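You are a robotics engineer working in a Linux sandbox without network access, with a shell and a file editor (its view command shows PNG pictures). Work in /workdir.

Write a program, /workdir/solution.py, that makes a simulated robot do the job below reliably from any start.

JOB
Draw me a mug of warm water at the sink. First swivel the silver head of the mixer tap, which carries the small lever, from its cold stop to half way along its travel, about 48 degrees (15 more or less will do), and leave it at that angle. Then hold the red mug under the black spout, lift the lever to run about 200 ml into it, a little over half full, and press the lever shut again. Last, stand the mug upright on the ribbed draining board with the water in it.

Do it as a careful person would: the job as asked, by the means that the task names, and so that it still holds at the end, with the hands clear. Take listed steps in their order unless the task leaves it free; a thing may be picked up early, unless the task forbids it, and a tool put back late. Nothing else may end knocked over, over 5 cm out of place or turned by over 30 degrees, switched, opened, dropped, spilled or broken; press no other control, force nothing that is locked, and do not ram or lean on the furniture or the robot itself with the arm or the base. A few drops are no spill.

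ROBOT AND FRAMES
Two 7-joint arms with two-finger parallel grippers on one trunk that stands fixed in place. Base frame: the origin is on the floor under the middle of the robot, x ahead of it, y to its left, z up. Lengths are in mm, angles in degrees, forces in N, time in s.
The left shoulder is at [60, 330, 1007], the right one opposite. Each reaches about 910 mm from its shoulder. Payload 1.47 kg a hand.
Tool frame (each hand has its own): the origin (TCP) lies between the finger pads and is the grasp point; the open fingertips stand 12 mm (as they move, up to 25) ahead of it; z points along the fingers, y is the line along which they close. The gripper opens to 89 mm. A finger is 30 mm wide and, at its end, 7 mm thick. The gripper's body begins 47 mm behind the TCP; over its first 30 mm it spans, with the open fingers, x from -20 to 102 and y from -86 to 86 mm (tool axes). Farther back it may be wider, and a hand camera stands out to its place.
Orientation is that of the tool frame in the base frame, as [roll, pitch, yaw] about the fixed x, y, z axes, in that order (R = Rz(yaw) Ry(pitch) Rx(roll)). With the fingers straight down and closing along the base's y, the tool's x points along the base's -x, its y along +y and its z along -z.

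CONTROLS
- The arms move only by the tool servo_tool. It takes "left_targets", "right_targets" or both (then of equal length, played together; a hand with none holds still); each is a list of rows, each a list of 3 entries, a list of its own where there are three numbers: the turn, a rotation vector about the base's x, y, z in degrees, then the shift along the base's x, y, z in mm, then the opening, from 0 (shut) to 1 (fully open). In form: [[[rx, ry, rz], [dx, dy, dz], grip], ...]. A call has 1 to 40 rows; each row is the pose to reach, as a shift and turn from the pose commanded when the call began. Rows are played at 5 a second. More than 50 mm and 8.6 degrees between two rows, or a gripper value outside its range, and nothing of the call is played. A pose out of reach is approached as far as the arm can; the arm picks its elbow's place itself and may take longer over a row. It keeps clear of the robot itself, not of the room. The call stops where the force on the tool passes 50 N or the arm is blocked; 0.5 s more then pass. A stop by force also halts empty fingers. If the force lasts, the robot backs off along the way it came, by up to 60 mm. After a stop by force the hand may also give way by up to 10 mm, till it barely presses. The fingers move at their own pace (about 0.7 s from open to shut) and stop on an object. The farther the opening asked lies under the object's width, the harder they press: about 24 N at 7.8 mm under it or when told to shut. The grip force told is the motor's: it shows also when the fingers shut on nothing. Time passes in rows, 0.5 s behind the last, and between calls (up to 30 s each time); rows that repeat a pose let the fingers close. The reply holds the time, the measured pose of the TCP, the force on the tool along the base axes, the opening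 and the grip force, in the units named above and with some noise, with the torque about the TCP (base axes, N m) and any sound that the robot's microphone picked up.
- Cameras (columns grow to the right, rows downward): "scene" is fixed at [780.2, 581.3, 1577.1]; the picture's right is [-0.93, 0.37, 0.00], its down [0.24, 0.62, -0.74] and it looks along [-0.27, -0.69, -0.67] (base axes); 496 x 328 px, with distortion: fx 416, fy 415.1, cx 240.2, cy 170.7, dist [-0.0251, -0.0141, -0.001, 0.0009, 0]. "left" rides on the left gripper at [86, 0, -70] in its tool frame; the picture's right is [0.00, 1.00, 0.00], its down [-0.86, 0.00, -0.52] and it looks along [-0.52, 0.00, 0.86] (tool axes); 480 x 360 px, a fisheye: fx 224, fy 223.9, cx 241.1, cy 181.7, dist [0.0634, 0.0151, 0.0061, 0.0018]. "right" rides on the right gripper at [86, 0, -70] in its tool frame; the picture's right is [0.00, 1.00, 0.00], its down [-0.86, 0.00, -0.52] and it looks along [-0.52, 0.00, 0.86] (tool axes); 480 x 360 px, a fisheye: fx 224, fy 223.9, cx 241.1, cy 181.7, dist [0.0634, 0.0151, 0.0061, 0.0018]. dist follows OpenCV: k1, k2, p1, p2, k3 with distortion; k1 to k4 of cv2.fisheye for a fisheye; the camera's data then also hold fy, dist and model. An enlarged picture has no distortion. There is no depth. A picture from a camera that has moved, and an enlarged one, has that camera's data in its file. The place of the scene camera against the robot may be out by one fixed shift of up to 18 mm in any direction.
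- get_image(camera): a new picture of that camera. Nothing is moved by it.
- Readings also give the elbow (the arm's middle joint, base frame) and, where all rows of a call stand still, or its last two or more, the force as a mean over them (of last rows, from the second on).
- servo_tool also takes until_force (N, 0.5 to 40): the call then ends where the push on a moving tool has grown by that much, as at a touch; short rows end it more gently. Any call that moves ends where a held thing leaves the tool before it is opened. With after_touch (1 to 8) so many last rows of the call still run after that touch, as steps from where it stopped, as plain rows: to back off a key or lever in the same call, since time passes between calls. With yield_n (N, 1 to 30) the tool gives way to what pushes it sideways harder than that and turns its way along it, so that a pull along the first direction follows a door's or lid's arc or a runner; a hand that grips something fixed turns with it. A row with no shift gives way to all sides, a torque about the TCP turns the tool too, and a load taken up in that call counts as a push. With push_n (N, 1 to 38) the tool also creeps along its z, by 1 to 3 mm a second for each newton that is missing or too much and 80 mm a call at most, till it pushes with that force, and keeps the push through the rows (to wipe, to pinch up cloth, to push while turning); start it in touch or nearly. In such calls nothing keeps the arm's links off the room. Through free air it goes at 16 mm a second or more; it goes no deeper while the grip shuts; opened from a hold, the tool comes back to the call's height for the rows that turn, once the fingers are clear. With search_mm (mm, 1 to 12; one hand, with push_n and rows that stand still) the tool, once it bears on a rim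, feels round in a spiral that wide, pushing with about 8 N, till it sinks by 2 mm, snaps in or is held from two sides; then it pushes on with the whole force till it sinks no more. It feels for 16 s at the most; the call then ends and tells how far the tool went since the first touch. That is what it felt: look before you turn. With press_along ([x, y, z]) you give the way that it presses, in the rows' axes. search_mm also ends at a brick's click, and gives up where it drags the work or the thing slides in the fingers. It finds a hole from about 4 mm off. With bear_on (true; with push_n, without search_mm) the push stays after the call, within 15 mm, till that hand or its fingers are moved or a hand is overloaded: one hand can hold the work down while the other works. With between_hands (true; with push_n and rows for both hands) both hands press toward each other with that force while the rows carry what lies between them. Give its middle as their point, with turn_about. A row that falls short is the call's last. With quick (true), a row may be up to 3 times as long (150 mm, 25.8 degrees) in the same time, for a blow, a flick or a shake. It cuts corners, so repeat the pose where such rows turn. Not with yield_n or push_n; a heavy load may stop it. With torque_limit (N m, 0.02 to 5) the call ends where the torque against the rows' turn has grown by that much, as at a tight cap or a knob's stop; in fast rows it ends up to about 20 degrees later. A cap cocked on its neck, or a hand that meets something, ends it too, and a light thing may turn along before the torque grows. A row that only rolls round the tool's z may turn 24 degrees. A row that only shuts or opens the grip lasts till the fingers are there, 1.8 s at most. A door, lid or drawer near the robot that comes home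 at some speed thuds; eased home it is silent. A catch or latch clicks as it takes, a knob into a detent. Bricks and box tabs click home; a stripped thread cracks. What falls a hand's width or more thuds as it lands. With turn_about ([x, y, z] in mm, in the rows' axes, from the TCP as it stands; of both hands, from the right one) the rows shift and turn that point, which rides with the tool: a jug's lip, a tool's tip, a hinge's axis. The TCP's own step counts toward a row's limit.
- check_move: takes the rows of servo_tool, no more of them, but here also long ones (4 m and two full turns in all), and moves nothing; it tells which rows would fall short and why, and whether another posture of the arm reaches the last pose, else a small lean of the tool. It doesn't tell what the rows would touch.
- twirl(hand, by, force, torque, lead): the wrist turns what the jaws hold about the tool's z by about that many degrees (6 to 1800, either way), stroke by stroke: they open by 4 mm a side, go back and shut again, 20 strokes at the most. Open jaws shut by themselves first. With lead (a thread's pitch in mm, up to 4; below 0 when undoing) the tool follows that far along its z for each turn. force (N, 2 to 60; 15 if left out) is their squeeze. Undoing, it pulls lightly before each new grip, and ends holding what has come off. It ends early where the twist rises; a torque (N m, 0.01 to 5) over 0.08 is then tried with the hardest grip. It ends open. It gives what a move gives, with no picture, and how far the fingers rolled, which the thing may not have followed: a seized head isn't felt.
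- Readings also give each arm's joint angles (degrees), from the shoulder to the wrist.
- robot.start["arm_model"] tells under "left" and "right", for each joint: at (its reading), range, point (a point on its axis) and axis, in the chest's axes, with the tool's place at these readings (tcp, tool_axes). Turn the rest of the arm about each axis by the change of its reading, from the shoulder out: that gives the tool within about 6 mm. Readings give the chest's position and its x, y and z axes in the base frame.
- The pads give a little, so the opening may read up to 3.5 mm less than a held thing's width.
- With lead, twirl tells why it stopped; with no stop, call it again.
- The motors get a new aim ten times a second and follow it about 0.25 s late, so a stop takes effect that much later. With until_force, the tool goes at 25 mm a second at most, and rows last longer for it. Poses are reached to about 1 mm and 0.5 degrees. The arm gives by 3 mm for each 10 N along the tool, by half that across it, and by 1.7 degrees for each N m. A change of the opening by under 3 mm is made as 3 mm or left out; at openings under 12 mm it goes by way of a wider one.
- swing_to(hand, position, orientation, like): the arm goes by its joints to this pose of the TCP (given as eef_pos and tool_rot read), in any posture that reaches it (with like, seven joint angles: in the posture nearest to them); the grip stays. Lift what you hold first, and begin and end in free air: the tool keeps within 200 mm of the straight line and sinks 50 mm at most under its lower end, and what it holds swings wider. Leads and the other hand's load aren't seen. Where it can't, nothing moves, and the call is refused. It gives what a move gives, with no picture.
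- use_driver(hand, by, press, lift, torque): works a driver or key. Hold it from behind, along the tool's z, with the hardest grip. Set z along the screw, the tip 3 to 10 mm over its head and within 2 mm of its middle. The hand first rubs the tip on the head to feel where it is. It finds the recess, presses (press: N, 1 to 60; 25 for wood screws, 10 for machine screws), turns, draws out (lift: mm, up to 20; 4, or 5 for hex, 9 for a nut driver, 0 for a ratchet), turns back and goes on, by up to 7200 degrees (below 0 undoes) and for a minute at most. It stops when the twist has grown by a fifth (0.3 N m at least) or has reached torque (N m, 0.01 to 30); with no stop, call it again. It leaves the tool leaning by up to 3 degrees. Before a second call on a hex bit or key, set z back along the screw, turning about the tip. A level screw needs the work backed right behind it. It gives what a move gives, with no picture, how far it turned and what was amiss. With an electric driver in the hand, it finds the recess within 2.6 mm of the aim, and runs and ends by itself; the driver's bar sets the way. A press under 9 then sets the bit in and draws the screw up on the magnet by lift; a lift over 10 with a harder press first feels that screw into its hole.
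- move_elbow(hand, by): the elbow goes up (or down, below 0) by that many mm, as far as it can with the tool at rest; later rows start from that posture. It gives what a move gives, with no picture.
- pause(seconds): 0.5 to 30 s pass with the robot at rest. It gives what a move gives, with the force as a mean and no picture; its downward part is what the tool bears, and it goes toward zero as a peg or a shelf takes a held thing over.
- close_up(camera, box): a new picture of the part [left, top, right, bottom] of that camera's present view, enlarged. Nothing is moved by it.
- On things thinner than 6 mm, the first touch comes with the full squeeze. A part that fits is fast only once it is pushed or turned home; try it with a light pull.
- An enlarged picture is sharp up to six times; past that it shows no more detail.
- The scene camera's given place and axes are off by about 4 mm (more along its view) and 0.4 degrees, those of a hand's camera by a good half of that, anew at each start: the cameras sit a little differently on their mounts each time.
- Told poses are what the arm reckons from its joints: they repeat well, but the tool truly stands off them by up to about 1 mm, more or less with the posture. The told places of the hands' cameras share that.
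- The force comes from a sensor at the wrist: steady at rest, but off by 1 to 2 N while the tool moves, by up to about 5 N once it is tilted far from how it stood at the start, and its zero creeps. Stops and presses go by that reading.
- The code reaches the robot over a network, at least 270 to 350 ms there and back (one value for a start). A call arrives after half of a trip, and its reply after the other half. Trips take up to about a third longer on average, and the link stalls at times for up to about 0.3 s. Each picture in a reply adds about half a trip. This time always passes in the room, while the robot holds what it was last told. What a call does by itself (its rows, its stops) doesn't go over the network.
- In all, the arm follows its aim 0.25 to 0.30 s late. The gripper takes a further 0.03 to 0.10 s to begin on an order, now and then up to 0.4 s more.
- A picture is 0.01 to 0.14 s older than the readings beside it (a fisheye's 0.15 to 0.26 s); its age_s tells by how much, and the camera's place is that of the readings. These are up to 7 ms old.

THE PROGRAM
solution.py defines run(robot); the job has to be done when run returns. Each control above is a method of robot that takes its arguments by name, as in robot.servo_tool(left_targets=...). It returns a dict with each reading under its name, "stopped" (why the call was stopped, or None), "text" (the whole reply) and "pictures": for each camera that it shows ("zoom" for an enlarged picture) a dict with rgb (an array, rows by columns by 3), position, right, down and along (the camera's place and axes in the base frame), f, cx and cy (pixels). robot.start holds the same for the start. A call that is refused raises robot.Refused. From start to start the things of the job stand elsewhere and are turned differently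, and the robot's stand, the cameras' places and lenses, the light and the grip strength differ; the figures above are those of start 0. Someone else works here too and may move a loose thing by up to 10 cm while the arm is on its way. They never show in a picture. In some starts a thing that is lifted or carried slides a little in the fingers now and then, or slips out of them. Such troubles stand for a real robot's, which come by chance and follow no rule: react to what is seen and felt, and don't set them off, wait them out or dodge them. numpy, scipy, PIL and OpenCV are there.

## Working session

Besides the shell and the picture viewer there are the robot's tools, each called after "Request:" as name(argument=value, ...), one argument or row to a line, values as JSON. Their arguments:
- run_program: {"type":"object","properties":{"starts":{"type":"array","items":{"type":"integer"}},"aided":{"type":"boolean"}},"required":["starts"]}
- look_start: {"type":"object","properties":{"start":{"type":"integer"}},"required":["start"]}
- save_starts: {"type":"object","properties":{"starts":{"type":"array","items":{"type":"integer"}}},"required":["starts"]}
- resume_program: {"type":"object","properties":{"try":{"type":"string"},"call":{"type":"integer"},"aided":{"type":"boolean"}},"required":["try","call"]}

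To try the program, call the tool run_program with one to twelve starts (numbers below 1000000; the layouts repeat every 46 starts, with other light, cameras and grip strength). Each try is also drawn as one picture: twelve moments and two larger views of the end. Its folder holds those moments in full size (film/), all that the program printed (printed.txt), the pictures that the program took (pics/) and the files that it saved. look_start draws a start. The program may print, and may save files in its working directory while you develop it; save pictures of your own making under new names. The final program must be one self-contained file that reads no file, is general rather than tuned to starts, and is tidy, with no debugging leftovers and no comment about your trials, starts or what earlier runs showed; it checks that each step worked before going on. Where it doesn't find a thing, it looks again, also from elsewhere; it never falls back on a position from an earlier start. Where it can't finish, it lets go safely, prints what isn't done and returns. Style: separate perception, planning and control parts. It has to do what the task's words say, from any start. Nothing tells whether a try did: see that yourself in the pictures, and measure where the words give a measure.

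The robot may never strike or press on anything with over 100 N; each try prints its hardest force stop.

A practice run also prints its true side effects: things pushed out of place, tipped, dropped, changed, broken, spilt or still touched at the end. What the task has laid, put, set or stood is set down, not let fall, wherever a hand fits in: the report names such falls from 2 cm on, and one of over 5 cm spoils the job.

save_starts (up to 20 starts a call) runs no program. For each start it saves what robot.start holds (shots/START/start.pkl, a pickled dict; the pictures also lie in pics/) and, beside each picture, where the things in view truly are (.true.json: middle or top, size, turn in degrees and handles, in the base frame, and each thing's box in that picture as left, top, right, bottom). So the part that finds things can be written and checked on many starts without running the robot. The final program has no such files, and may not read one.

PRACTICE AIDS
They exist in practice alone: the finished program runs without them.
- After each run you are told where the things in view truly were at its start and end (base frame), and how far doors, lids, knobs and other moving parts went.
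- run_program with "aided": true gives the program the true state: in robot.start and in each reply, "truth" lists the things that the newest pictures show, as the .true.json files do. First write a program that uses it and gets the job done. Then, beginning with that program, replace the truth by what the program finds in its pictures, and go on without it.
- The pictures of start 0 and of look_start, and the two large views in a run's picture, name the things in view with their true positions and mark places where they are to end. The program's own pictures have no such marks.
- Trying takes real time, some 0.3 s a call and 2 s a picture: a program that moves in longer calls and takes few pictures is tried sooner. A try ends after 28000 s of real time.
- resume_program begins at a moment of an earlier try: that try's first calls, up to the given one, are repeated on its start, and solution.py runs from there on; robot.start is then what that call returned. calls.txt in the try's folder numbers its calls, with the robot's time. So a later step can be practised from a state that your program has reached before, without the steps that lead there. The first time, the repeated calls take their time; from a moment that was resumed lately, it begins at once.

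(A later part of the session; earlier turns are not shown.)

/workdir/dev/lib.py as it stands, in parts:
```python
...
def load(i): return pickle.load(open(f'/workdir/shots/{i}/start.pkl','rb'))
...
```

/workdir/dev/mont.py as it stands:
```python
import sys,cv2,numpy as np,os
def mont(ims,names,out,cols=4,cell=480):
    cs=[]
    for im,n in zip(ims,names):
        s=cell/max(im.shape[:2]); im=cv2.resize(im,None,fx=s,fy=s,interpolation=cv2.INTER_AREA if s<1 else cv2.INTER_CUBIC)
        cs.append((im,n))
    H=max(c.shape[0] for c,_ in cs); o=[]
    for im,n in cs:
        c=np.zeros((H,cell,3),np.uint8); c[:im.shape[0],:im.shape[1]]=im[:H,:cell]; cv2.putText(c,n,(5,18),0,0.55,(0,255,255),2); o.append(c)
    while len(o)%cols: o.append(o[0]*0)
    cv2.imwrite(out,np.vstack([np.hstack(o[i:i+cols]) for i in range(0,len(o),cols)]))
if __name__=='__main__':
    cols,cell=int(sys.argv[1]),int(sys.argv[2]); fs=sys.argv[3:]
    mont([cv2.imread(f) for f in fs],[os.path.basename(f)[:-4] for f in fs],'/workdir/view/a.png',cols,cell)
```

Request:
run_program(
  starts=[0],
  aided=true,
)

```text
start 0: the program ran to its end; ended at 184 s after 120 calls; force stops 1, the hardest at 50 N; side effects: tea towel is still touched; picture: runs/009_start0/film.png
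truly, at the start (base frame, mm): tap heat knob middle [847.0, -61.0, 926.0], turned to -0.0 degrees (shut 0.0, open 95.0); mug middle [494.0, 131.0, 907.0], turned 57.0 degrees; draining board top [515.0, 135.0, 860.0], turned -90.0 degrees; tap spout middle [793.0, -114.0, 1106.0], turned to 0.0 degrees (shut -100.0, open 60.0)
truly, at the end (base frame, mm): tap heat knob middle [847.0, -61.0, 926.0], turned to 49.6 degrees (shut 0.0, open 95.0); mug middle [538.0, 97.0, 907.0], turned 42.0 degrees; draining board top [515.0, 135.0, 860.0], turned -90.0 degrees; sponge middle [683.0, 86.0, 880.0]; sponge cloth middle [681.0, 76.0, 865.0], its own corners [[625.0, 167.0, 862.0], [619.0, -12.0, 862.0], [627.0, -11.0, 866.0], [633.0, 168.0, 866.0]], 53% lying open; tap spout middle [793.0, -114.0, 1106.0], turned to 0.0 degrees (shut -100.0, open 60.0); tap lever middle [849.0, -62.0, 982.0], turned to 0.3 degrees (shut 0.0, open 30.0); small burner cap middle [555.0, 449.0, 864.0], turned -90.0 degrees; pan support middle [555.0, 449.0, 862.0], turned -90.0 degrees; oven knob middle [387.0, 375.0, 790.0], turned to 0.0 degrees (shut 0.0, open 240.0); pot lid middle [810.0, 449.0, 995.0], turned -90.0 degrees
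truly, parts that move: tap heat knob turns from 0 (shut) to 95 (open) degrees: -0 at the start, -0 to 50.5 on the way, 49.6 at the end; tap spout turns from -100 (shut) to 60 (open) degrees: 0 at the start, 0 to 0 on the way, 0 at the end; tap lever turns from 0 (shut) to 30 (open) degrees: 0 at the start, 0 to 8.3 on the way, 0.3 at the end; dish spray trigger turns from 0 (shut) to 20 (open) degrees: -0 at the start, -0 to -0 on the way, -0 at the end; hand soap pump slides from 0 (shut) to 11 (open) mm: -0 at the start, -0 to -0 on the way, -0 at the end; oven knob turns from 0 (shut) to 240 (open) degrees: 0 at the start, 0 to 0 on the way, 0 at the end
2, 70.2, -98.6, 33.5, 90.6] stop None
   tap {'tap heat knob': 49.6, 'tap spout': 0.0, 'tap lever': 0.3}
left t 155.2 pos [644.6, 69.7, 1124.1] aim [ 645.   69. 1126.] F [-0.8, 0.5, -1.4] M [-0.01, -0.23, -0.05] gap 35.6 0.1 q [-4.1, 2.3, 31.9, 111.3, -77.0, 26.2, 88.0] stop None
left t 158.1 pos [480.2, 499.9, 1249.7] aim [ 480  500 1250] F [-0.4, 0.7, -1.0] M [-0.06, -0.13, -0.05] gap 35.6 0.1 q [-19.3, -22.6, -2.5, 104.0, 0.4, 68.4, -2.1] stop None
  weigh t 160.1 [-0.16, -0.06, -5.11] [-0.02, 0.06, -0.01] 77.0 1, the hardest at 50 N
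   mug [ 698.1 -163.5  957. ] {'name': 'mug', 'centre': [716.0, -157.0, 909.0], 'size': [116.0, 78.0, 95.0], 'yaw': 20.0, 'tilt': 1, 'foot_top_z': [861.0, 957.0], 'handles': [[766.0, -138.0, 917.0]]}
right t 164.3 pos [648.9, -90.2, 971.6] aim [649.3 -90.  971. ] F [-0.2, 0.0, -5.1] M [-0.02, 0.05, -0.02] gap 77.0 24.0 q [21.6, 21.1, -4.9, 131.1, -15.2, -40.9, 9.7] stop None
right t 170.0 pos [519.2, 81.1, 971.9] aim [518.9  80.3 972.2] F [-0.1, -0.2, -5.1] M [-0.02, 0.04, 0.02] gap 77.0 24.0 q [39.6, 18.1, 2.5, 136.3, 0.5, -42.4, -0.9] stop None
  weigh t 171.9 [-0.07, -0.2, -5.1] [-0.02, 0.05, 0.02] 77.0 1, the hardest at 50 N
   mug [523.9  84.3 997. ] {'name': 'mug', 'centre': [538.0, 97.0, 950.0], 'size': [116.0, 78.0, 95.0], 'yaw': 42.0, 'tilt': 0, 'foot_top_z': [902.0, 997.0], 'handles': [[577.0, 133.0, 958.0]]}
right t 174.2 pos [518.4, 80.7, 941.9] aim [518.9  80.3 942.2] F [-0.1, -0.2, -5.1] M [-0.03, 0.05, 0.01] gap 77.0 23.4 q [39.9, 23.2, 2.4, 136.0, 1.0, -47.3, -1.7] stop None
right t 176.5 pos [519.0, 80.3, 930.0] aim [518.9  80.3 919.2] F [0.3, 0.3, -2.8] M [0.01, 0.08, -0.02] gap 77.0 24.2 q [39.7, 25.4, 2.5, 135.5, 0.8, -49.0, -1.6] stop stopped in row 7 (right hand): the force on the tool changed by as much as was asked; the commanded pose now lies on the row's line, as far along as the tool got
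  weigh t 177.8 [0.22, 0.23, -3.57] [0.03, 0.08, 0.02] 77.0 1, the hardest at 50 N
right t 179.6 pos [519.0, 80.3, 930.0] aim [519.   80.4 930.1] F [0.0, 0.0, 0.1] M [0.0, 0.01, -0.01] gap 88.9 0.0 q [39.7, 25.3, 2.5, 135.5, 0.8, -49.0, -1.6] stop None
right t 182.6 pos [476.9, 42.9, 1039.5] aim [ 477.4   43.2 1039.7] F [0.1, -0.1, 0.0] M [0.01, 0.0, 0.01] gap 88.9 0.1 q [38.5, -1.3, 3.4, 147.2, 0.1, -34.0, -0.2] stop None
   mug [523.9  84.3 955. ] {'name': 'mug', 'centre': [538.0, 97.0, 907.0], 'size': [116.0, 78.0, 95.0], 'yaw': 42.0, 'tilt': 0, 'foot_top_z': [860.0, 955.0], 'handles': [[578.0, 132.0, 915.0]]}
```

```bash
cd /workdir; cut -c1-250 runs/009_start0/printed.txt | sed -e "s/'size': \[[^]]*\], //" -e "s/'name': 'mug', //" -e "s/'handles.*//"
```

```text
right t 3.7 pos [370.3, -290.3, 1299.8] aim [ 370 -290 1300] F [-0.2, 0.0, 0.0] M [0.01, -0.05, 0.01] gap 88.9 0.0 q [8.7, -13.8, -1.1, 72.9, -0.2, 120.6, -0.5] stop None
left t 7.6 pos [560.4, 300.5, 1250.2] aim [ 560  300 1250] F [-1.1, 0.3, 0.1] M [0.02, -0.07, 0.07] gap 88.9 0.0 q [63.4, -47.2, -48.4, 123.3, -24.6, 32.2, -10.1] stop None
left t 11.1 pos [500.1, 100.0, 1229.7] aim [ 500  100 1230] F [-0.8, 0.8, -0.9] M [-0.02, -0.18, -0.1] gap 88.9 0.0 q [32.4, -28.8, 3.4, 129.5, -68.7, 34.9, 79.7] stop None
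K [858. -61. 926.]
left t 13.6 pos [645.1, 68.9, 1127.1] aim [ 645.   69. 1126.] F [-0.7, 0.8, -0.5] M [-0.04, -0.14, -0.09] gap 64.1 0.1 q [26.5, 2.0, 0.7, 111.0, -75.3, 25.0, 87.2] stop None
left t 17.0 pos [714.9, -11.4, 1026.1] aim [ 715.  -11. 1026.] F [-0.6, 0.5, -0.6] M [-0.01, -0.14, -0.05] gap 64.1 0.0 q [30.2, 26.5, 1.4, 92.0, -86.2, 28.2, 101.0] stop None
left t 20.3 pos [782.3, -48.4, 957.2] aim [782.6 -49.  957.8] F [-0.5, 0.5, -0.5] M [-0.01, -0.14, -0.06] gap 64.1 0.0 q [29.8, 47.4, 1.8, 69.9, -84.2, 28.2, 97.1] stop None
left t 23.1 pos [795.6, -68.4, 949.6] aim [796.  -68.7 949.7] F [-0.6, 0.7, -1.0] M [0.0, -0.19, -0.08] gap 64.1 0.1 q [33.8, 57.1, 2.9, 55.4, -78.7, 41.2, 75.3] stop None
left t 25.6 pos [830.6, -63.8, 933.1] aim [829.9 -63.4 933.3] F [-0.6, 0.9, -1.1] M [-0.02, -0.19, -0.11] gap 64.1 0.0 q [32.0, 69.4, 4.4, 37.7, -75.0, 41.3, 67.4] stop None
left t 26.9 pos [830.4, -62.5, 933.3] aim [830.6 -63.8 933.1] F [-0.4, 1.0, -1.2] M [-0.02, -0.2, -0.11] gap 42.1 0.0 q [32.0, 69.2, 4.2, 38.0, -75.1, 41.6, 67.6] stop stopped in row 1 (left hand): the force on the tool passed its limit at 50 N (the 
left t 30.7 pos [830.3, -56.5, 932.6]  F [-0.8, 0.7, 2.2] M [0.04, -0.06, 0.3] gap 42.1 24.5 q [26.5, 61.3, -4.6, 52.4, -88.2, 8.2, 129.2] stop None
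left t 32.2 pos [830.8, -56.4, 931.5] aim [830.3 -56.5 932.6] F [-0.9, 0.6, -0.5] M [-0.03, -0.13, -0.03] gap 60.8 0.0 q [26.2, 61.5, -4.2, 52.2, -87.7, 7.8, 128.1] stop None
left t 35.2 pos [782.8, -49.3, 958.2] aim [782.6 -49.  957.8] F [-0.6, 1.0, -1.0] M [-0.05, -0.18, -0.12] gap 60.8 0.1 q [34.0, 47.4, -5.1, 70.0, -80.4, 25.4, 97.9] stop None
   tap {'tap heat knob': 48.5, 'tap spout': 0.0, 'tap lever': 0.0}
left t 38.1 pos [714.5, -11.2, 1026.4] aim [ 715.  -11. 1026.] F [-0.6, 0.8, -0.9] M [-0.03, -0.18, -0.08] gap 60.8 0.1 q [36.0, 26.4, -6.3, 92.2, -83.2, 25.3, 100.0] stop None
left t 41.9 pos [645.2, 68.9, 1125.4] aim [ 645.   69. 1126.] F [-0.7, 0.7, -0.9] M [-0.03, -0.17, -0.07] gap 88.9 0.0 q [33.0, 2.0, -6.2, 111.2, -74.9, 24.4, 86.6] stop None
left t 45.3 pos [538.9, 129.0, 1179.8] aim [ 538.  129. 1180.] F [-0.3, 0.3, 0.0] M [-0.02, -0.05, 0.0] gap 88.9 0.1 q [28.3, 4.1, -3.8, 79.5, -4.0, 87.3, 24.6] stop None
   mug [483.7 115.1 955. ] {'centre': [494.0, 131.0, 907.0], 'yaw': 57.0, 'tilt': 0, 'foot_top_z': [860.0, 955.0], 
turn -15.19792161895134 grip az 27.0 plane -26.900417967636827
left t 47.5 pos [483.4, 115.0, 1085.4] aim [ 483.7  115.1 1085. ] F [-0.1, 0.0, 0.1] M [0.01, -0.01, 0.0] gap 88.9 0.1 q [29.3, -0.6, -2.5, 98.2, 0.3, 82.5, 53.8] stop None
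left t 49.7 pos [483.8, 115.0, 999.4] aim [ 483.7  115.1 1000. ] F [-0.2, 0.1, 0.0] M [-0.01, -0.03, 0.0] gap 88.9 0.1 q [29.0, 0.0, -2.0, 111.6, -0.2, 68.5, 54.0] stop None
   mug [483.7 115.1 955. ] {'centre': [494.0, 131.0, 907.0], 'yaw': 57.0, 'tilt': 0, 'foot_top_z': [860.0, 955.0], 
left t 54.5 pos [483.3, 115.4, 932.8] aim [483.7 115.1 933. ] F [-0.1, 0.0, 0.1] M [0.01, -0.02, 0.01] gap 88.9 0.1 q [28.6, 3.0, -1.7, 119.3, -0.1, 57.8, 53.9] stop None
   mug [483.7 115.1 955. ] {'centre': [494.0, 131.0, 907.0], 'yaw': 57.0, 'tilt': 0, 'foot_top_z': [860.0, 955.0], 
  weigh t 56.4 [-0.15, -0.06, 0.07] [0.01, -0.04, 0.01] 88.9 hardest at 50 N
left t 58.3 pos [483.0, 115.6, 933.1] aim [483.2 115.4 932.9] F [0.0, 0.1, 0.1] M [-0.01, -0.01, 0.0] gap 78.1 23.6 q [28.6, 2.9, -1.7, 119.3, -0.1, 57.8, 53.9] stop None
left t 59.9 pos [484.2, 115.2, 944.6] aim [483.7 115.1 945. ] F [-0.2, 0.1, -2.9] M [-0.03, -0.02, 0.0] gap 78.1 24.0 q [28.6, 2.4, -1.7, 117.9, -0.1, 59.7, 53.9] stop None
  weigh t 61.2 [-0.24, 0.14, -2.93] [-0.04, -0.02, -0.01] 78.1 hardest at 50 N
   mug [484.7 114.1 966. ] {'centre': [495.0, 130.0, 919.0], 'yaw': 57.0, 'tilt': 0, 'foot_top_z': [871.0, 966.0], 
left t 63.6 pos [522.9, 84.0, 945.2] aim [523.  84. 945.] F [-0.2, 0.3, -3.0] M [-0.07, -0.02, 0.0] gap 78.1 23.7 q [28.3, 11.3, -0.3, 106.7, 0.0, 61.9, 39.9] stop None
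  weigh t 64.9 [-0.35, 0.16, -3.08] [-0.05, -0.03, 0.0] 78.1 1, the hardest at 50 N
   mug [522.9  82.3 967. ] {'centre': [537.0, 95.0, 919.0], 'yaw': 42.0, 'tilt': 0, 'foot_top_z': [872.0, 967.0], 
left t 67.8 pos [523.1, 83.7, 933.4] aim [523.  84. 923.] F [0.0, -0.1, -2.1] M [-0.01, -0.06, 0.0] gap 78.1 23.7 q [28.3, 12.0, -0.2, 107.8, -0.1, 60.1, 40.1] stop stopped in row 7 (left hand): the force on the tool changed by as much as was asked; 
left t 69.6 pos [523.1, 83.8, 933.3] aim [523.1  83.7 933.4] F [-0.3, 0.1, -0.1] M [-0.01, -0.04, 0.0] gap 88.9 0.0 q [28.3, 12.0, -0.2, 107.8, 0.0, 60.1, 40.1] stop None
left t 71.5 pos [522.7, 83.8, 999.7] aim [ 523.   84. 1000.] F [0.0, 0.2, -0.2] M [-0.03, 0.0, 0.0] gap 88.9 0.0 q [28.1, 9.2, 0.0, 100.3, -0.1, 70.3, 40.1] stop None
   mug [522.9  82.3 955. ] {'centre': [537.0, 95.0, 907.0], 'yaw': 42.0, 'tilt': 0, 'foot_top_z': [860.0, 955.0], 
left t 73.6 pos [523.0, 84.4, 1114.4] aim [ 523.   84. 1115.] F [-0.3, 0.3, -0.2] M [-0.04, -0.04, 0.0] gap 88.9 0.0 q [27.7, 10.4, 0.3, 79.9, -0.1, 89.5, 40.0] stop None
left t 75.8 pos [479.9, 500.3, 1250.6] aim [ 480  500 1250] F [-0.4, 0.6, -1.0] M [-0.04, -0.12, -0.04] gap 88.9 0.2 q [-19.5, -22.5, -2.3, 103.8, 0.0, 68.6, -1.9] stop None
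right t 77.9 pos [432.4, 4.2, 1199.9] aim [ 432.7    3.3 1200. ] F [-0.1, -0.1, 0.0] M [0.04, -0.03, 0.0] gap 88.9 0.0 q [40.7, -8.2, 1.1, 93.9, 0.1, 74.7, 0.0] stop None
   mug [522.9  82.3 955. ] {'centre': [537.0, 95.0, 907.0], 'yaw': 42.0, 'tilt': 0, 'foot_top_z': [860.0, 955.0], 
right t 81.8 pos [476.9, 41.9, 1039.6] aim [ 477.2   41.6 1039.7] F [0.0, -0.1, 0.1] M [0.01, 0.01, 0.0] gap 88.9 0.0 q [43.8, -1.5, -2.1, 147.3, -0.2, -33.8, -0.1] stop None
   mug [522.9  82.3 955. ] {'centre': [537.0, 95.0, 907.0], 'yaw': 42.0, 'tilt': 0, 'foot_top_z': [860.0, 955.0], 
right t 84.6 pos [470.7, 34.4, 954.0] aim [470.3  35.4 953.5] F [-0.1, 0.0, 0.1] M [0.0, 0.01, -0.01] gap 88.9 0.1 q [42.9, 13.0, -1.7, 149.9, -0.8, -51.0, 0.6] stop None
   mug [522.9  82.3 955. ] {'centre': [537.0, 95.0, 907.0], 'yaw': 42.0, 'tilt': 0, 'foot_top_z': [860.0, 955.0], 
right t 89.5 pos [518.7, 79.1, 926.9] aim [518.7  78.6 927.2] F [-0.3, -0.1, 0.0] M [0.02, -0.02, -0.01] gap 88.9 0.1 q [43.1, 25.7, -1.2, 135.7, 0.6, -49.4, 0.3] stop None
   mug [522.9  82.3 955. ] {'centre': [537.0, 95.0, 907.0], 'yaw': 42.0, 'tilt': 0, 'foot_top_z': [860.0, 955.0], 
  weigh t 91.4 [-0.3, -0.05, 0.08] [0.02, -0.02, -0.01] 88.9 hardest at 50 N
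right t 93.2 pos [518.9, 79.3, 927.1] aim [518.5  78.9 926.8] F [-0.5, -0.9, 0.1] M [-0.01, -0.02, -0.05] gap 77.0 24.0 q [43.0, 25.5, -1.1, 135.6, 0.5, -49.0, 0.6] stop None
right t 94.8 pos [518.2, 78.4, 938.7] aim [518.7  78.6 939.2] F [0.0, -0.1, -2.9] M [0.0, 0.02, 0.0] gap 77.0 23.7 q [42.7, 23.4, -1.1, 136.2, -0.3, -47.6, 0.4] stop None
  weigh t 96.2 [-0.03, 0.0, -3.01] [0.0, 0.01, 0.0] 77.0 1, the hardest at 50 N
   mug [522.9  82.3 967. ] {'centre': [537.0, 95.0, 919.0], 'yaw': 42.0, 'tilt': 0, 'foot_top_z': [871.0, 967.0], 
right t 98.6 pos [518.9, 79.1, 972.7] aim [518.7  78.6 972.2] F [-0.2, -0.1, -3.0] M [0.02, -0.02, 0.0] gap 77.0 23.5 q [42.5, 17.9, -0.9, 136.6, -0.4, -42.7, 0.5] stop None
  weigh t 100.0 [-0.01, -0.15, -2.92] [0.0, 0.02, 0.01] 77.0 1, the hardest at 50 N
   mug [ 522.9   83.3 1001. ] {'centre': [537.0, 96.0, 953.0], 'yaw': 42.0, 'tilt': 0, 'foot_top_z': [905.0, 1001.0], 
right t 104.4 pos [649.4, -90.6, 970.8] aim [649.3 -90.  971. ] F [0.0, 0.2, -2.7] M [-0.03, 0.07, -0.02] gap 77.0 23.7 q [22.3, 21.2, -6.1, 130.9, -16.7, -40.8, 10.9] stop None
  weigh t 105.8 [-0.09, 0.16, -2.78] [-0.02, 0.04, -0.02] 77.0 1, the hardest at 50 N
right t 107.3 pos [649.2, -90.0, 929.0] aim [649.3 -90.  929. ] F [0.0, 0.0, -2.6] M [-0.02, 0.07, 0.0] gap 77.0 23.9 q [23.5, 28.3, -6.4, 130.4, -12.9, -47.7, 8.3] stop None
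   mug [654.1 -87.6 958. ] {'centre': [671.0, -79.0, 910.0], 'yaw': 27.0, 'tilt': 0, 'foot_top_z': [862.0, 958.0], 
right t 110.8 pos [692.4, -165.5, 928.0] aim [ 692. -165.  929.] F [-0.2, 0.2, -2.7] M [-0.02, 0.05, -0.05] gap 77.0 24.0 q [17.3, 30.5, -8.5, 126.3, -14.6, -46.1, 10.5] stop None
  weigh t 112.2 [-0.18, 0.19, -2.72] [-0.01, 0.05, -0.03] 77.0 1, the hardest at 50 N
   mug [ 698.1 -163.5  957. ] {'centre': [716.0, -157.0, 909.0], 'yaw': 20.0, 'tilt': 1, 'foot_top_z': [861.0, 957.0], 
left t 115.7 pos [645.2, 68.9, 1125.5] aim [ 645.   69. 1126.] F [-0.9, 1.4, -1.3] M [-0.06, -0.23, -0.16] gap 88.9 0.0 q [-4.2, 2.4, 32.1, 111.0, -76.5, 26.3, 87.5] stop None
left t 119.2 pos [785.6, -45.4, 1019.5] aim [ 785.8  -45.5 1019.6] F [-0.8, 0.9, -1.1] M [-0.04, -0.19, -0.08] gap 36.0 0.0 q [9.9, 46.1, 32.2, 71.0, -99.8, 34.5, 90.4] stop None
left t 123.9 pos [838.6, -60.3, 995.4] aim [838.2 -60.1 995.1] F [-1.0, 0.5, -1.0] M [-0.02, -0.19, -0.04] gap 36.0 0.1 q [15.4, 62.7, 32.6, 47.5, -95.6, 34.0, 78.0] stop None
left t 125.9 pos [838.6, -59.9, 995.5] aim [838.6 -60.3 995.4] F [-1.3, 0.9, -0.6] M [-0.06, -0.3, 0.0] gap 10.1 24.4 q [15.4, 62.6, 32.5, 47.6, -95.7, 34.0, 78.0] stop None
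  weigh t 128.3 [-0.01, -0.08, -2.9] [0.0, 0.04, 0.01] 77.0 hardest at 50 N
  weigh t 130.3 [-0.01, -0.09, -2.87] [0.01, 0.02, 0.01] 77.0 hardest at 50 N
left t 132.0 pos [827.5, -58.9, 994.7] aim [825.3 -59.9 994.1] F [5.8, -0.9, 0.3] M [-0.12, -0.19, -0.12] gap 10.1 23.5 q [14.7, 59.0, 31.5, 53.2, -96.9, 34.5, 81.1] stop None
  weigh t 133.4 [-0.02, -0.1, -3.19] [0.0, 0.04, 0.01] 77.0 1, the hardest at 50 N
   tap {'tap heat knob': 50.5, 'tap spout': 0.0, 'tap lever': 8.0}
   mug [ 698.1 -163.5  957. ] {'centre': [716.0, -157.0, 909.0], 'yaw': 20.0, 'tilt': 1, 'foot_top_z': [861.0, 957.0], 
  weigh t 136.0 [-0.06, -0.14, -3.81] [0.0, 0.05, 0.02] 77.0 1, the hardest at 50 N
  weigh t 137.4 [-0.04, -0.15, -4.14] [0.01, 0.04, 0.02] 77.0 1, the hardest at 50 N
  weigh t 138.9 [-0.05, -0.16, -4.48] [0.0, 0.03, 0.0] 77.0 1, the hardest at 50 N
  weigh t 140.3 [-0.05, -0.16, -4.81] [0.01, 0.05, 0.03] 77.0 1, the hardest at 50 N
left t 141.9 pos [838.0, -60.6, 995.4] aim [841.9 -59.9 995.4] F [-6.8, 3.4, 1.0] M [0.21, -0.18, -0.01] gap 9.7 23.4 q [15.8, 62.7, 32.5, 47.3, -94.6, 34.6, 76.9] stop None
  weigh t 143.8 [-0.06, -0.14, -5.24] [0.0, 0.05, 0.01] 77.0 1, the hardest at 50 N
  weigh t 145.7 [-0.06, -0.13, -5.24] [0.0, 0.03, 0.0] 77.0 1, the hardest at 50 N
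  weigh t 147.7 [-0.07, -0.11, -5.24] [0.0, 0.06, 0.01] 77.0 1, the hardest at 50 N
filled 2.37
left t 150.2 pos [838.4, -60.5, 995.3] aim [838.3 -60.5 995.4] F [-0.9, 0.8, -1.0] M [-0.04, -0.2, -0.06] gap 35.6 0.1 q [15.7, 62.6, 32.3, 47.3, -94.7, 34.4, 77.1] stop None
left t 151.7 pos [787.8, -45.7, 1019.7] aim [ 785.8  -45.5 1019.6] F [-0.8, 0.8, -1.0] M [-0.04, -0.19, -0.07] gap 35.6 0.0 q [11.1, 46.1, 30.2, 70.2, -98.6, 33.5, 90.6] stop None
   tap {'tap heat knob': 49.6, 'tap spout': 0.0, 'tap lever': 0.3}
left t 155.2 pos [644.6, 69.7, 1124.1] aim [ 645.   69. 1126.] F [-0.8, 0.5, -1.4] M [-0.01, -0.23, -0.05] gap 35.6 0.1 q [-4.1, 2.3, 31.9, 111.3, -77.0, 26.2, 88.0] stop None
left t 158.1 pos [480.2, 499.9, 1249.7] aim [ 480  500 1250] F [-0.4, 0.7, -1.0] M [-0.06, -0.13, -0.05] gap 35.6 0.1 q [-19.3, -22.6, -2.5, 104.0, 0.4, 68.4, -2.1] stop None
  weigh t 160.1 [-0.16, -0.06, -5.11] [-0.02, 0.06, -0.01] 77.0 1, the hardest at 50 N
   mug [ 698.1 -163.5  957. ] {'centre': [716.0, -157.0, 909.0], 'yaw': 20.0, 'tilt': 1, 'foot_top_z': [861.0, 957.0], 
right t 164.3 pos [648.9, -90.2, 971.6] aim [649.3 -90.  971. ] F [-0.2, 0.0, -5.1] M [-0.02, 0.05, -0.02] gap 77.0 24.0 q [21.6, 21.1, -4.9, 131.1, -15.2, -40.9, 9.7] stop None
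right t 170.0 pos [519.2, 81.1, 971.9] aim [518.9  80.3 972.2] F [-0.1, -0.2, -5.1] M [-0.02, 0.04, 0.02] gap 77.0 24.0 q [39.6, 18.1, 2.5, 136.3, 0.5, -42.4, -0.9] stop None
  weigh t 171.9 [-0.07, -0.2, -5.1] [-0.02, 0.05, 0.02] 77.0 1, the hardest at 50 N
   mug [523.9  84.3 997. ] {'centre': [538.0, 97.0, 950.0], 'yaw': 42.0, 'tilt': 0, 'foot_top_z': [902.0, 997.0], 
right t 174.2 pos [518.4, 80.7, 941.9] aim [518.9  80.3 942.2] F [-0.1, -0.2, -5.1] M [-0.03, 0.05, 0.01] gap 77.0 23.4 q [39.9, 23.2, 2.4, 136.0, 1.0, -47.3, -1.7] stop None
right t 176.5 pos [519.0, 80.3, 930.0] aim [518.9  80.3 919.2] F [0.3, 0.3, -2.8] M [0.01, 0.08, -0.02] gap 77.0 24.2 q [39.7, 25.4, 2.5, 135.5, 0.8, -49.0, -1.6] stop stopped in row 7 (right hand): the force on the tool changed by as much as was ask
  weigh t 177.8 [0.22, 0.23, -3.57] [0.03, 0.08, 0.02] 77.0 1, the hardest at 50 N
right t 179.6 pos [519.0, 80.3, 930.0] aim [519.   80.4 930.1] F [0.0, 0.0, 0.1] M [0.0, 0.01, -0.01] gap 88.9 0.0 q [39.7, 25.3, 2.5, 135.5, 0.8, -49.0, -1.6] stop None
right t 182.6 pos [476.9, 42.9, 1039.5] aim [ 477.4   43.2 1039.7] F [0.1, -0.1, 0.0] M [0.01, 0.0, 0.01] gap 88.9 0.1 q [38.5, -1.3, 3.4, 147.2, 0.1, -34.0, -0.2] stop None
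   mug [523.9  84.3 955. ] {'centre': [538.0, 97.0, 907.0], 'yaw': 42.0, 'tilt': 0, 'foot_top_z': [860.0, 955.0], 
```

View /workdir/runs/009_start0/film.png

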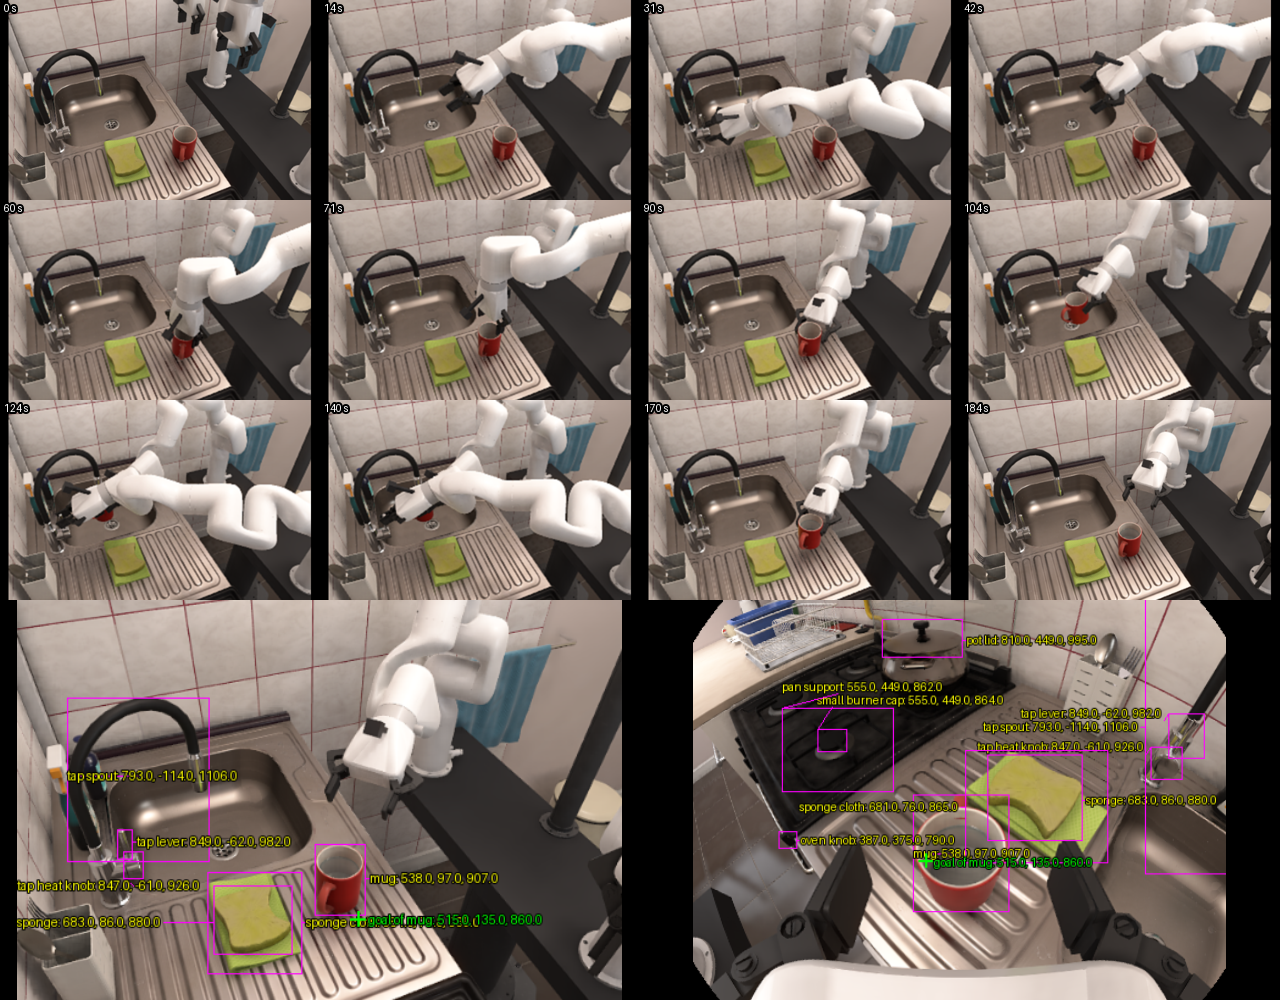

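```bash
cd /workdir; grep -n "passed its limit" runs/009_start0/printed.txt | cut -c200-; ls -l --time-style=full-iso runs/009_start0 runs/009_start0/pics | awk '{print $7,$9}' | grep -v json | head -70; for r in 005 006 007 008; do ls -l --time-style=full-iso runs/${r}_start0 | awk '{print $7,$9}' | tr '\n' ' '; tail -n1 runs/${r}_start0/calls.txt; done; nproc; uptime
```

```text
: the force on the tool passed its limit at 50 N (the readings are from after the stop); the commanded pose is now the measured one
 
 
00:00:00.000000000 calls.txt
11:01:41.392172807 film
00:00:00.000000000 film.png
11:00:09.491485012 pics
11:00:09.516168932 printed.txt
10:41:05.441488125 solution.py
11:00:09.516168932 views.pkl
 
 
 
00:00:00.000000000 000_left.png
00:00:00.000000000 000_right.png
00:00:00.000000000 000_scene.png
00:00:00.000000000 004_left.png
00:00:00.000000000 006_left.png
00:00:00.000000000 009_left.png
00:00:00.000000000 010_zoom.png
00:00:00.000000000 011_zoom.png
00:00:00.000000000 013_left.png
00:00:00.000000000 014_zoom.png
00:00:00.000000000 015_zoom.png
00:00:00.000000000 018_left.png
00:00:00.000000000 019_zoom.png
00:00:00.000000000 028_left.png
00:00:00.000000000 029_zoom.png
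00:00:00.000000000 032_left.png
00:00:00.000000000 033_zoom.png
00:00:00.000000000 037_left.png
00:00:00.000000000 040_left.png
00:00:00.000000000 042_left.png
00:00:00.000000000 043_zoom.png
00:00:00.000000000 046_left.png
00:00:00.000000000 052_left.png
00:00:00.000000000 056_left.png
00:00:00.000000000 061_left.png
00:00:00.000000000 066_right.png
00:00:00.000000000 068_right.png
00:00:00.000000000 069_zoom.png
00:00:00.000000000 072_right.png
00:00:00.000000000 073_zoom.png
00:00:00.000000000 075_right.png
00:00:00.000000000 082_right.png
00:00:00.000000000 085_right.png
00:00:00.000000000 090_right.png
00:00:00.000000000 091_zoom.png
00:00:00.000000000 095_right.png
00:00:00.000000000 097_left.png
00:00:00.000000000 098_zoom.png
00:00:00.000000000 101_left.png
00:00:00.000000000 102_zoom.png
00:00:00.000000000 106_left.png
00:00:00.000000000 112_right.png
00:00:00.000000000 113_left.png
00:00:00.000000000 126_left.png
00:00:00.000000000 127_zoom.png
00:00:00.000000000 132_right.png
00:00:00.000000000 134_right.png
00:00:00.000000000 138_right.png
00:00:00.000000000 145_right.png
00:00:00.000000000 146_zoom.png
  00:00:00.000000000 calls.txt 09:40:33.043967468 film 00:00:00.000000000 film.png 09:39:00.121254790 pics 09:40:09.120719702 printed.txt 09:36:45.275953911 solution.py 25 36.1 s pause
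  00:00:00.000000000 calls.txt 09:46:26.483982375 film 00:00:00.000000000 film.png 09:46:04.663102726 pics 09:45:56.398938615 printed.txt 09:46:04.673052503 shots.pkl 09:43:56.980108090 solution.py 21 23.8 s close_up
  00:00:00.000000000 calls.txt 10:00:48.504018734 film 00:00:00.000000000 film.png 09:57:45.438606949 pics 09:58:38.757821656 printed.txt 09:50:21.968722295 solution.py 57 73.7 s servo_tool
  00:00:00.000000000 calls.txt 10:25:45.304081867 film 00:00:00.000000000 film.png 10:24:15.085334642 pics 10:24:07.744223021 printed.txt 10:03:09.702298880 solution.py 117 190.6 s close_up
2
 11:02:25 up  1:46,  0 users,  load average: 0.00, 0.00, 0.00
```

```bash
cd /workdir; cat > dev/views.py <<'EOF'
import pickle,cv2,numpy as np,sys,glob
from mont import mont
def views(run):
    out=[]
    for label,c,png,T,last in pickle.load(open(f'/workdir/runs/{run}/views.pkl','rb')):
        c=dict(c); c['rgb']=cv2.imdecode(png,1)[:,:,::-1].copy(); out.append((label,c,T,last))
    return out
if __name__=='__main__':
    cols,cell=int(sys.argv[1]),int(sys.argv[2]); runs=sys.argv[3].split(','); labels=sys.argv[4:]
    ims=[];names=[]
    for r in runs:
      for g in sorted(glob.glob('/workdir/runs/'+r+'*')):
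        g=g.split('/')[-1]; V=views(g)
        for l in labels:
            for v in V:
                if v[0]==l: ims.append(v[1]['rgb'][:,:,::-1]); names.append(g[4:].replace('start','')+' '+l)
    mont(ims,names,'/workdir/view/a.png',cols,cell)
EOF
cd dev; python views.py 3 480 009 s1 s2 high view pre pre2 high_tap view_tap pre_tap
```

```text
(no output)
```

View /workdir/view/a.png

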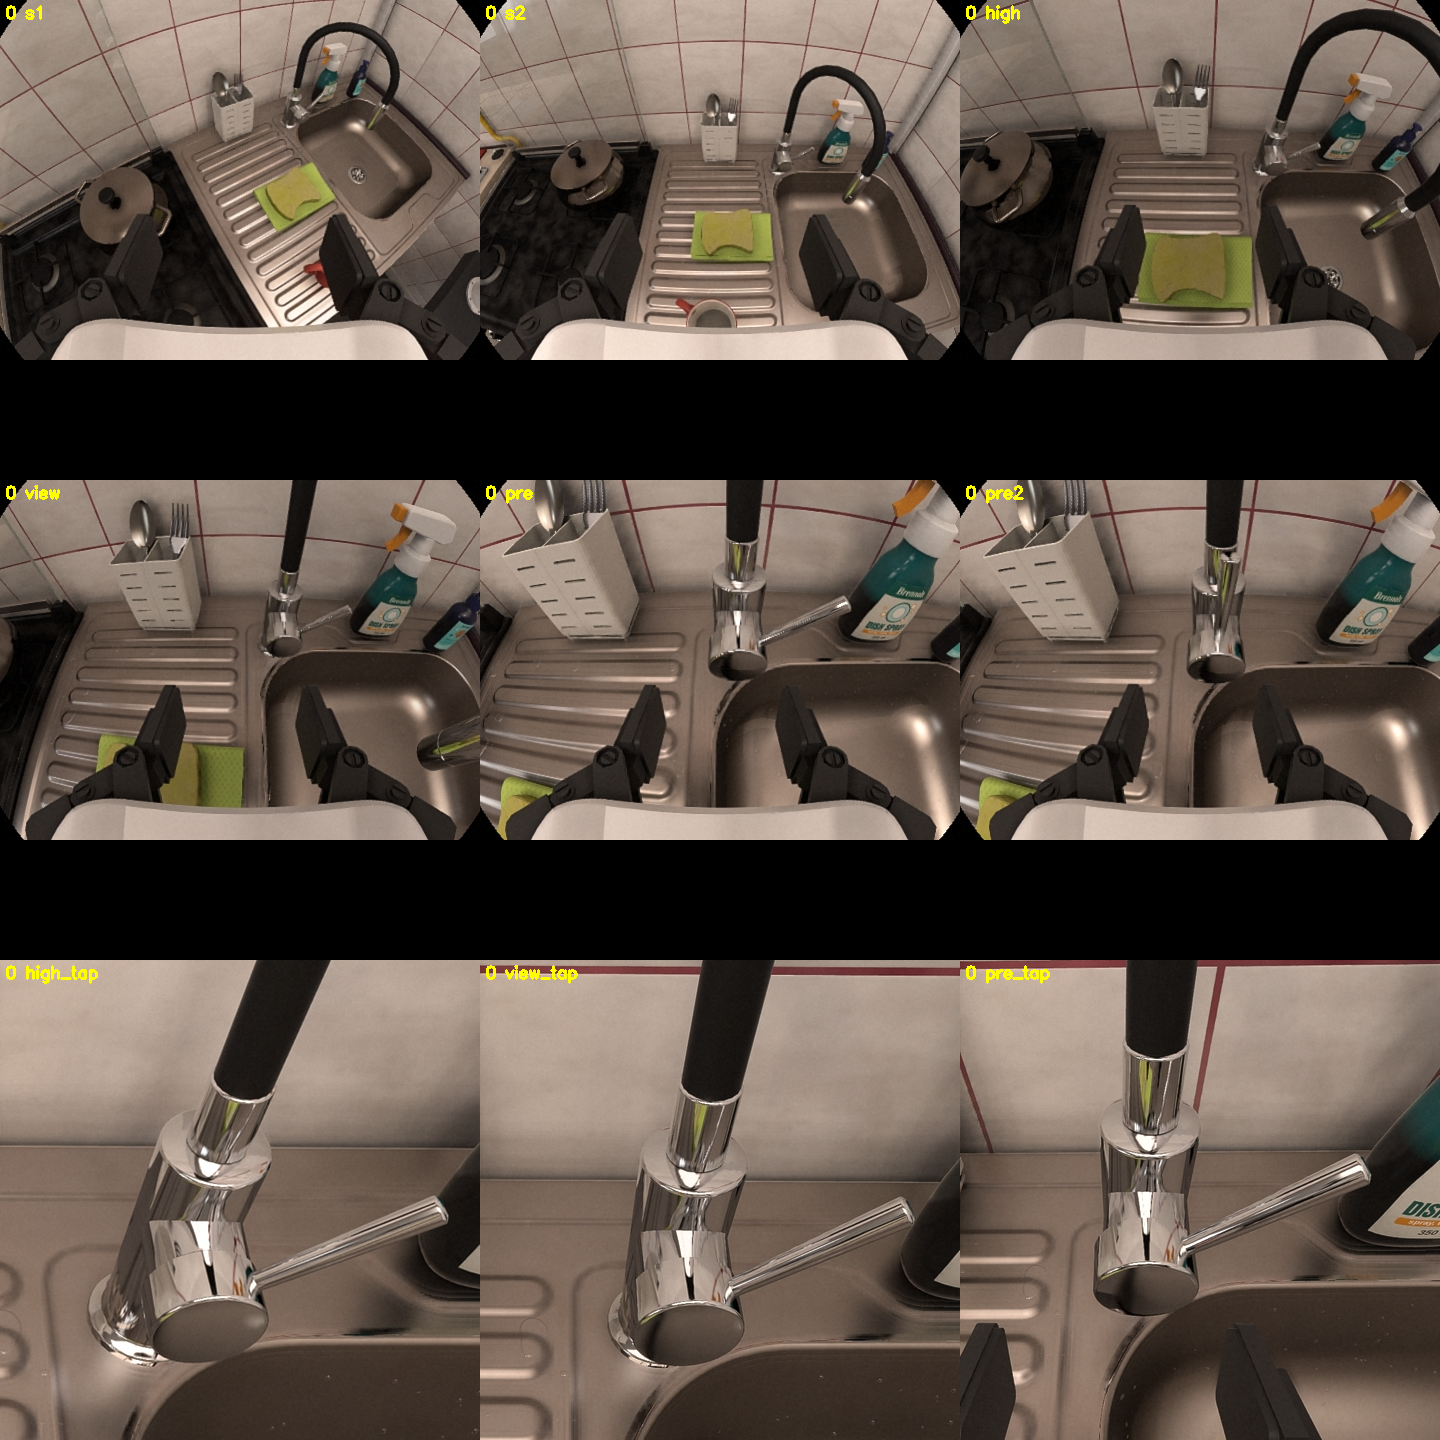

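```bash
cd /workdir/dev; python views.py 4 400 009 board top130 top45 top45z top_in top_held via sidepre sideprez side70 side_in held stage stagez under flow
```

```text
(no output)
```

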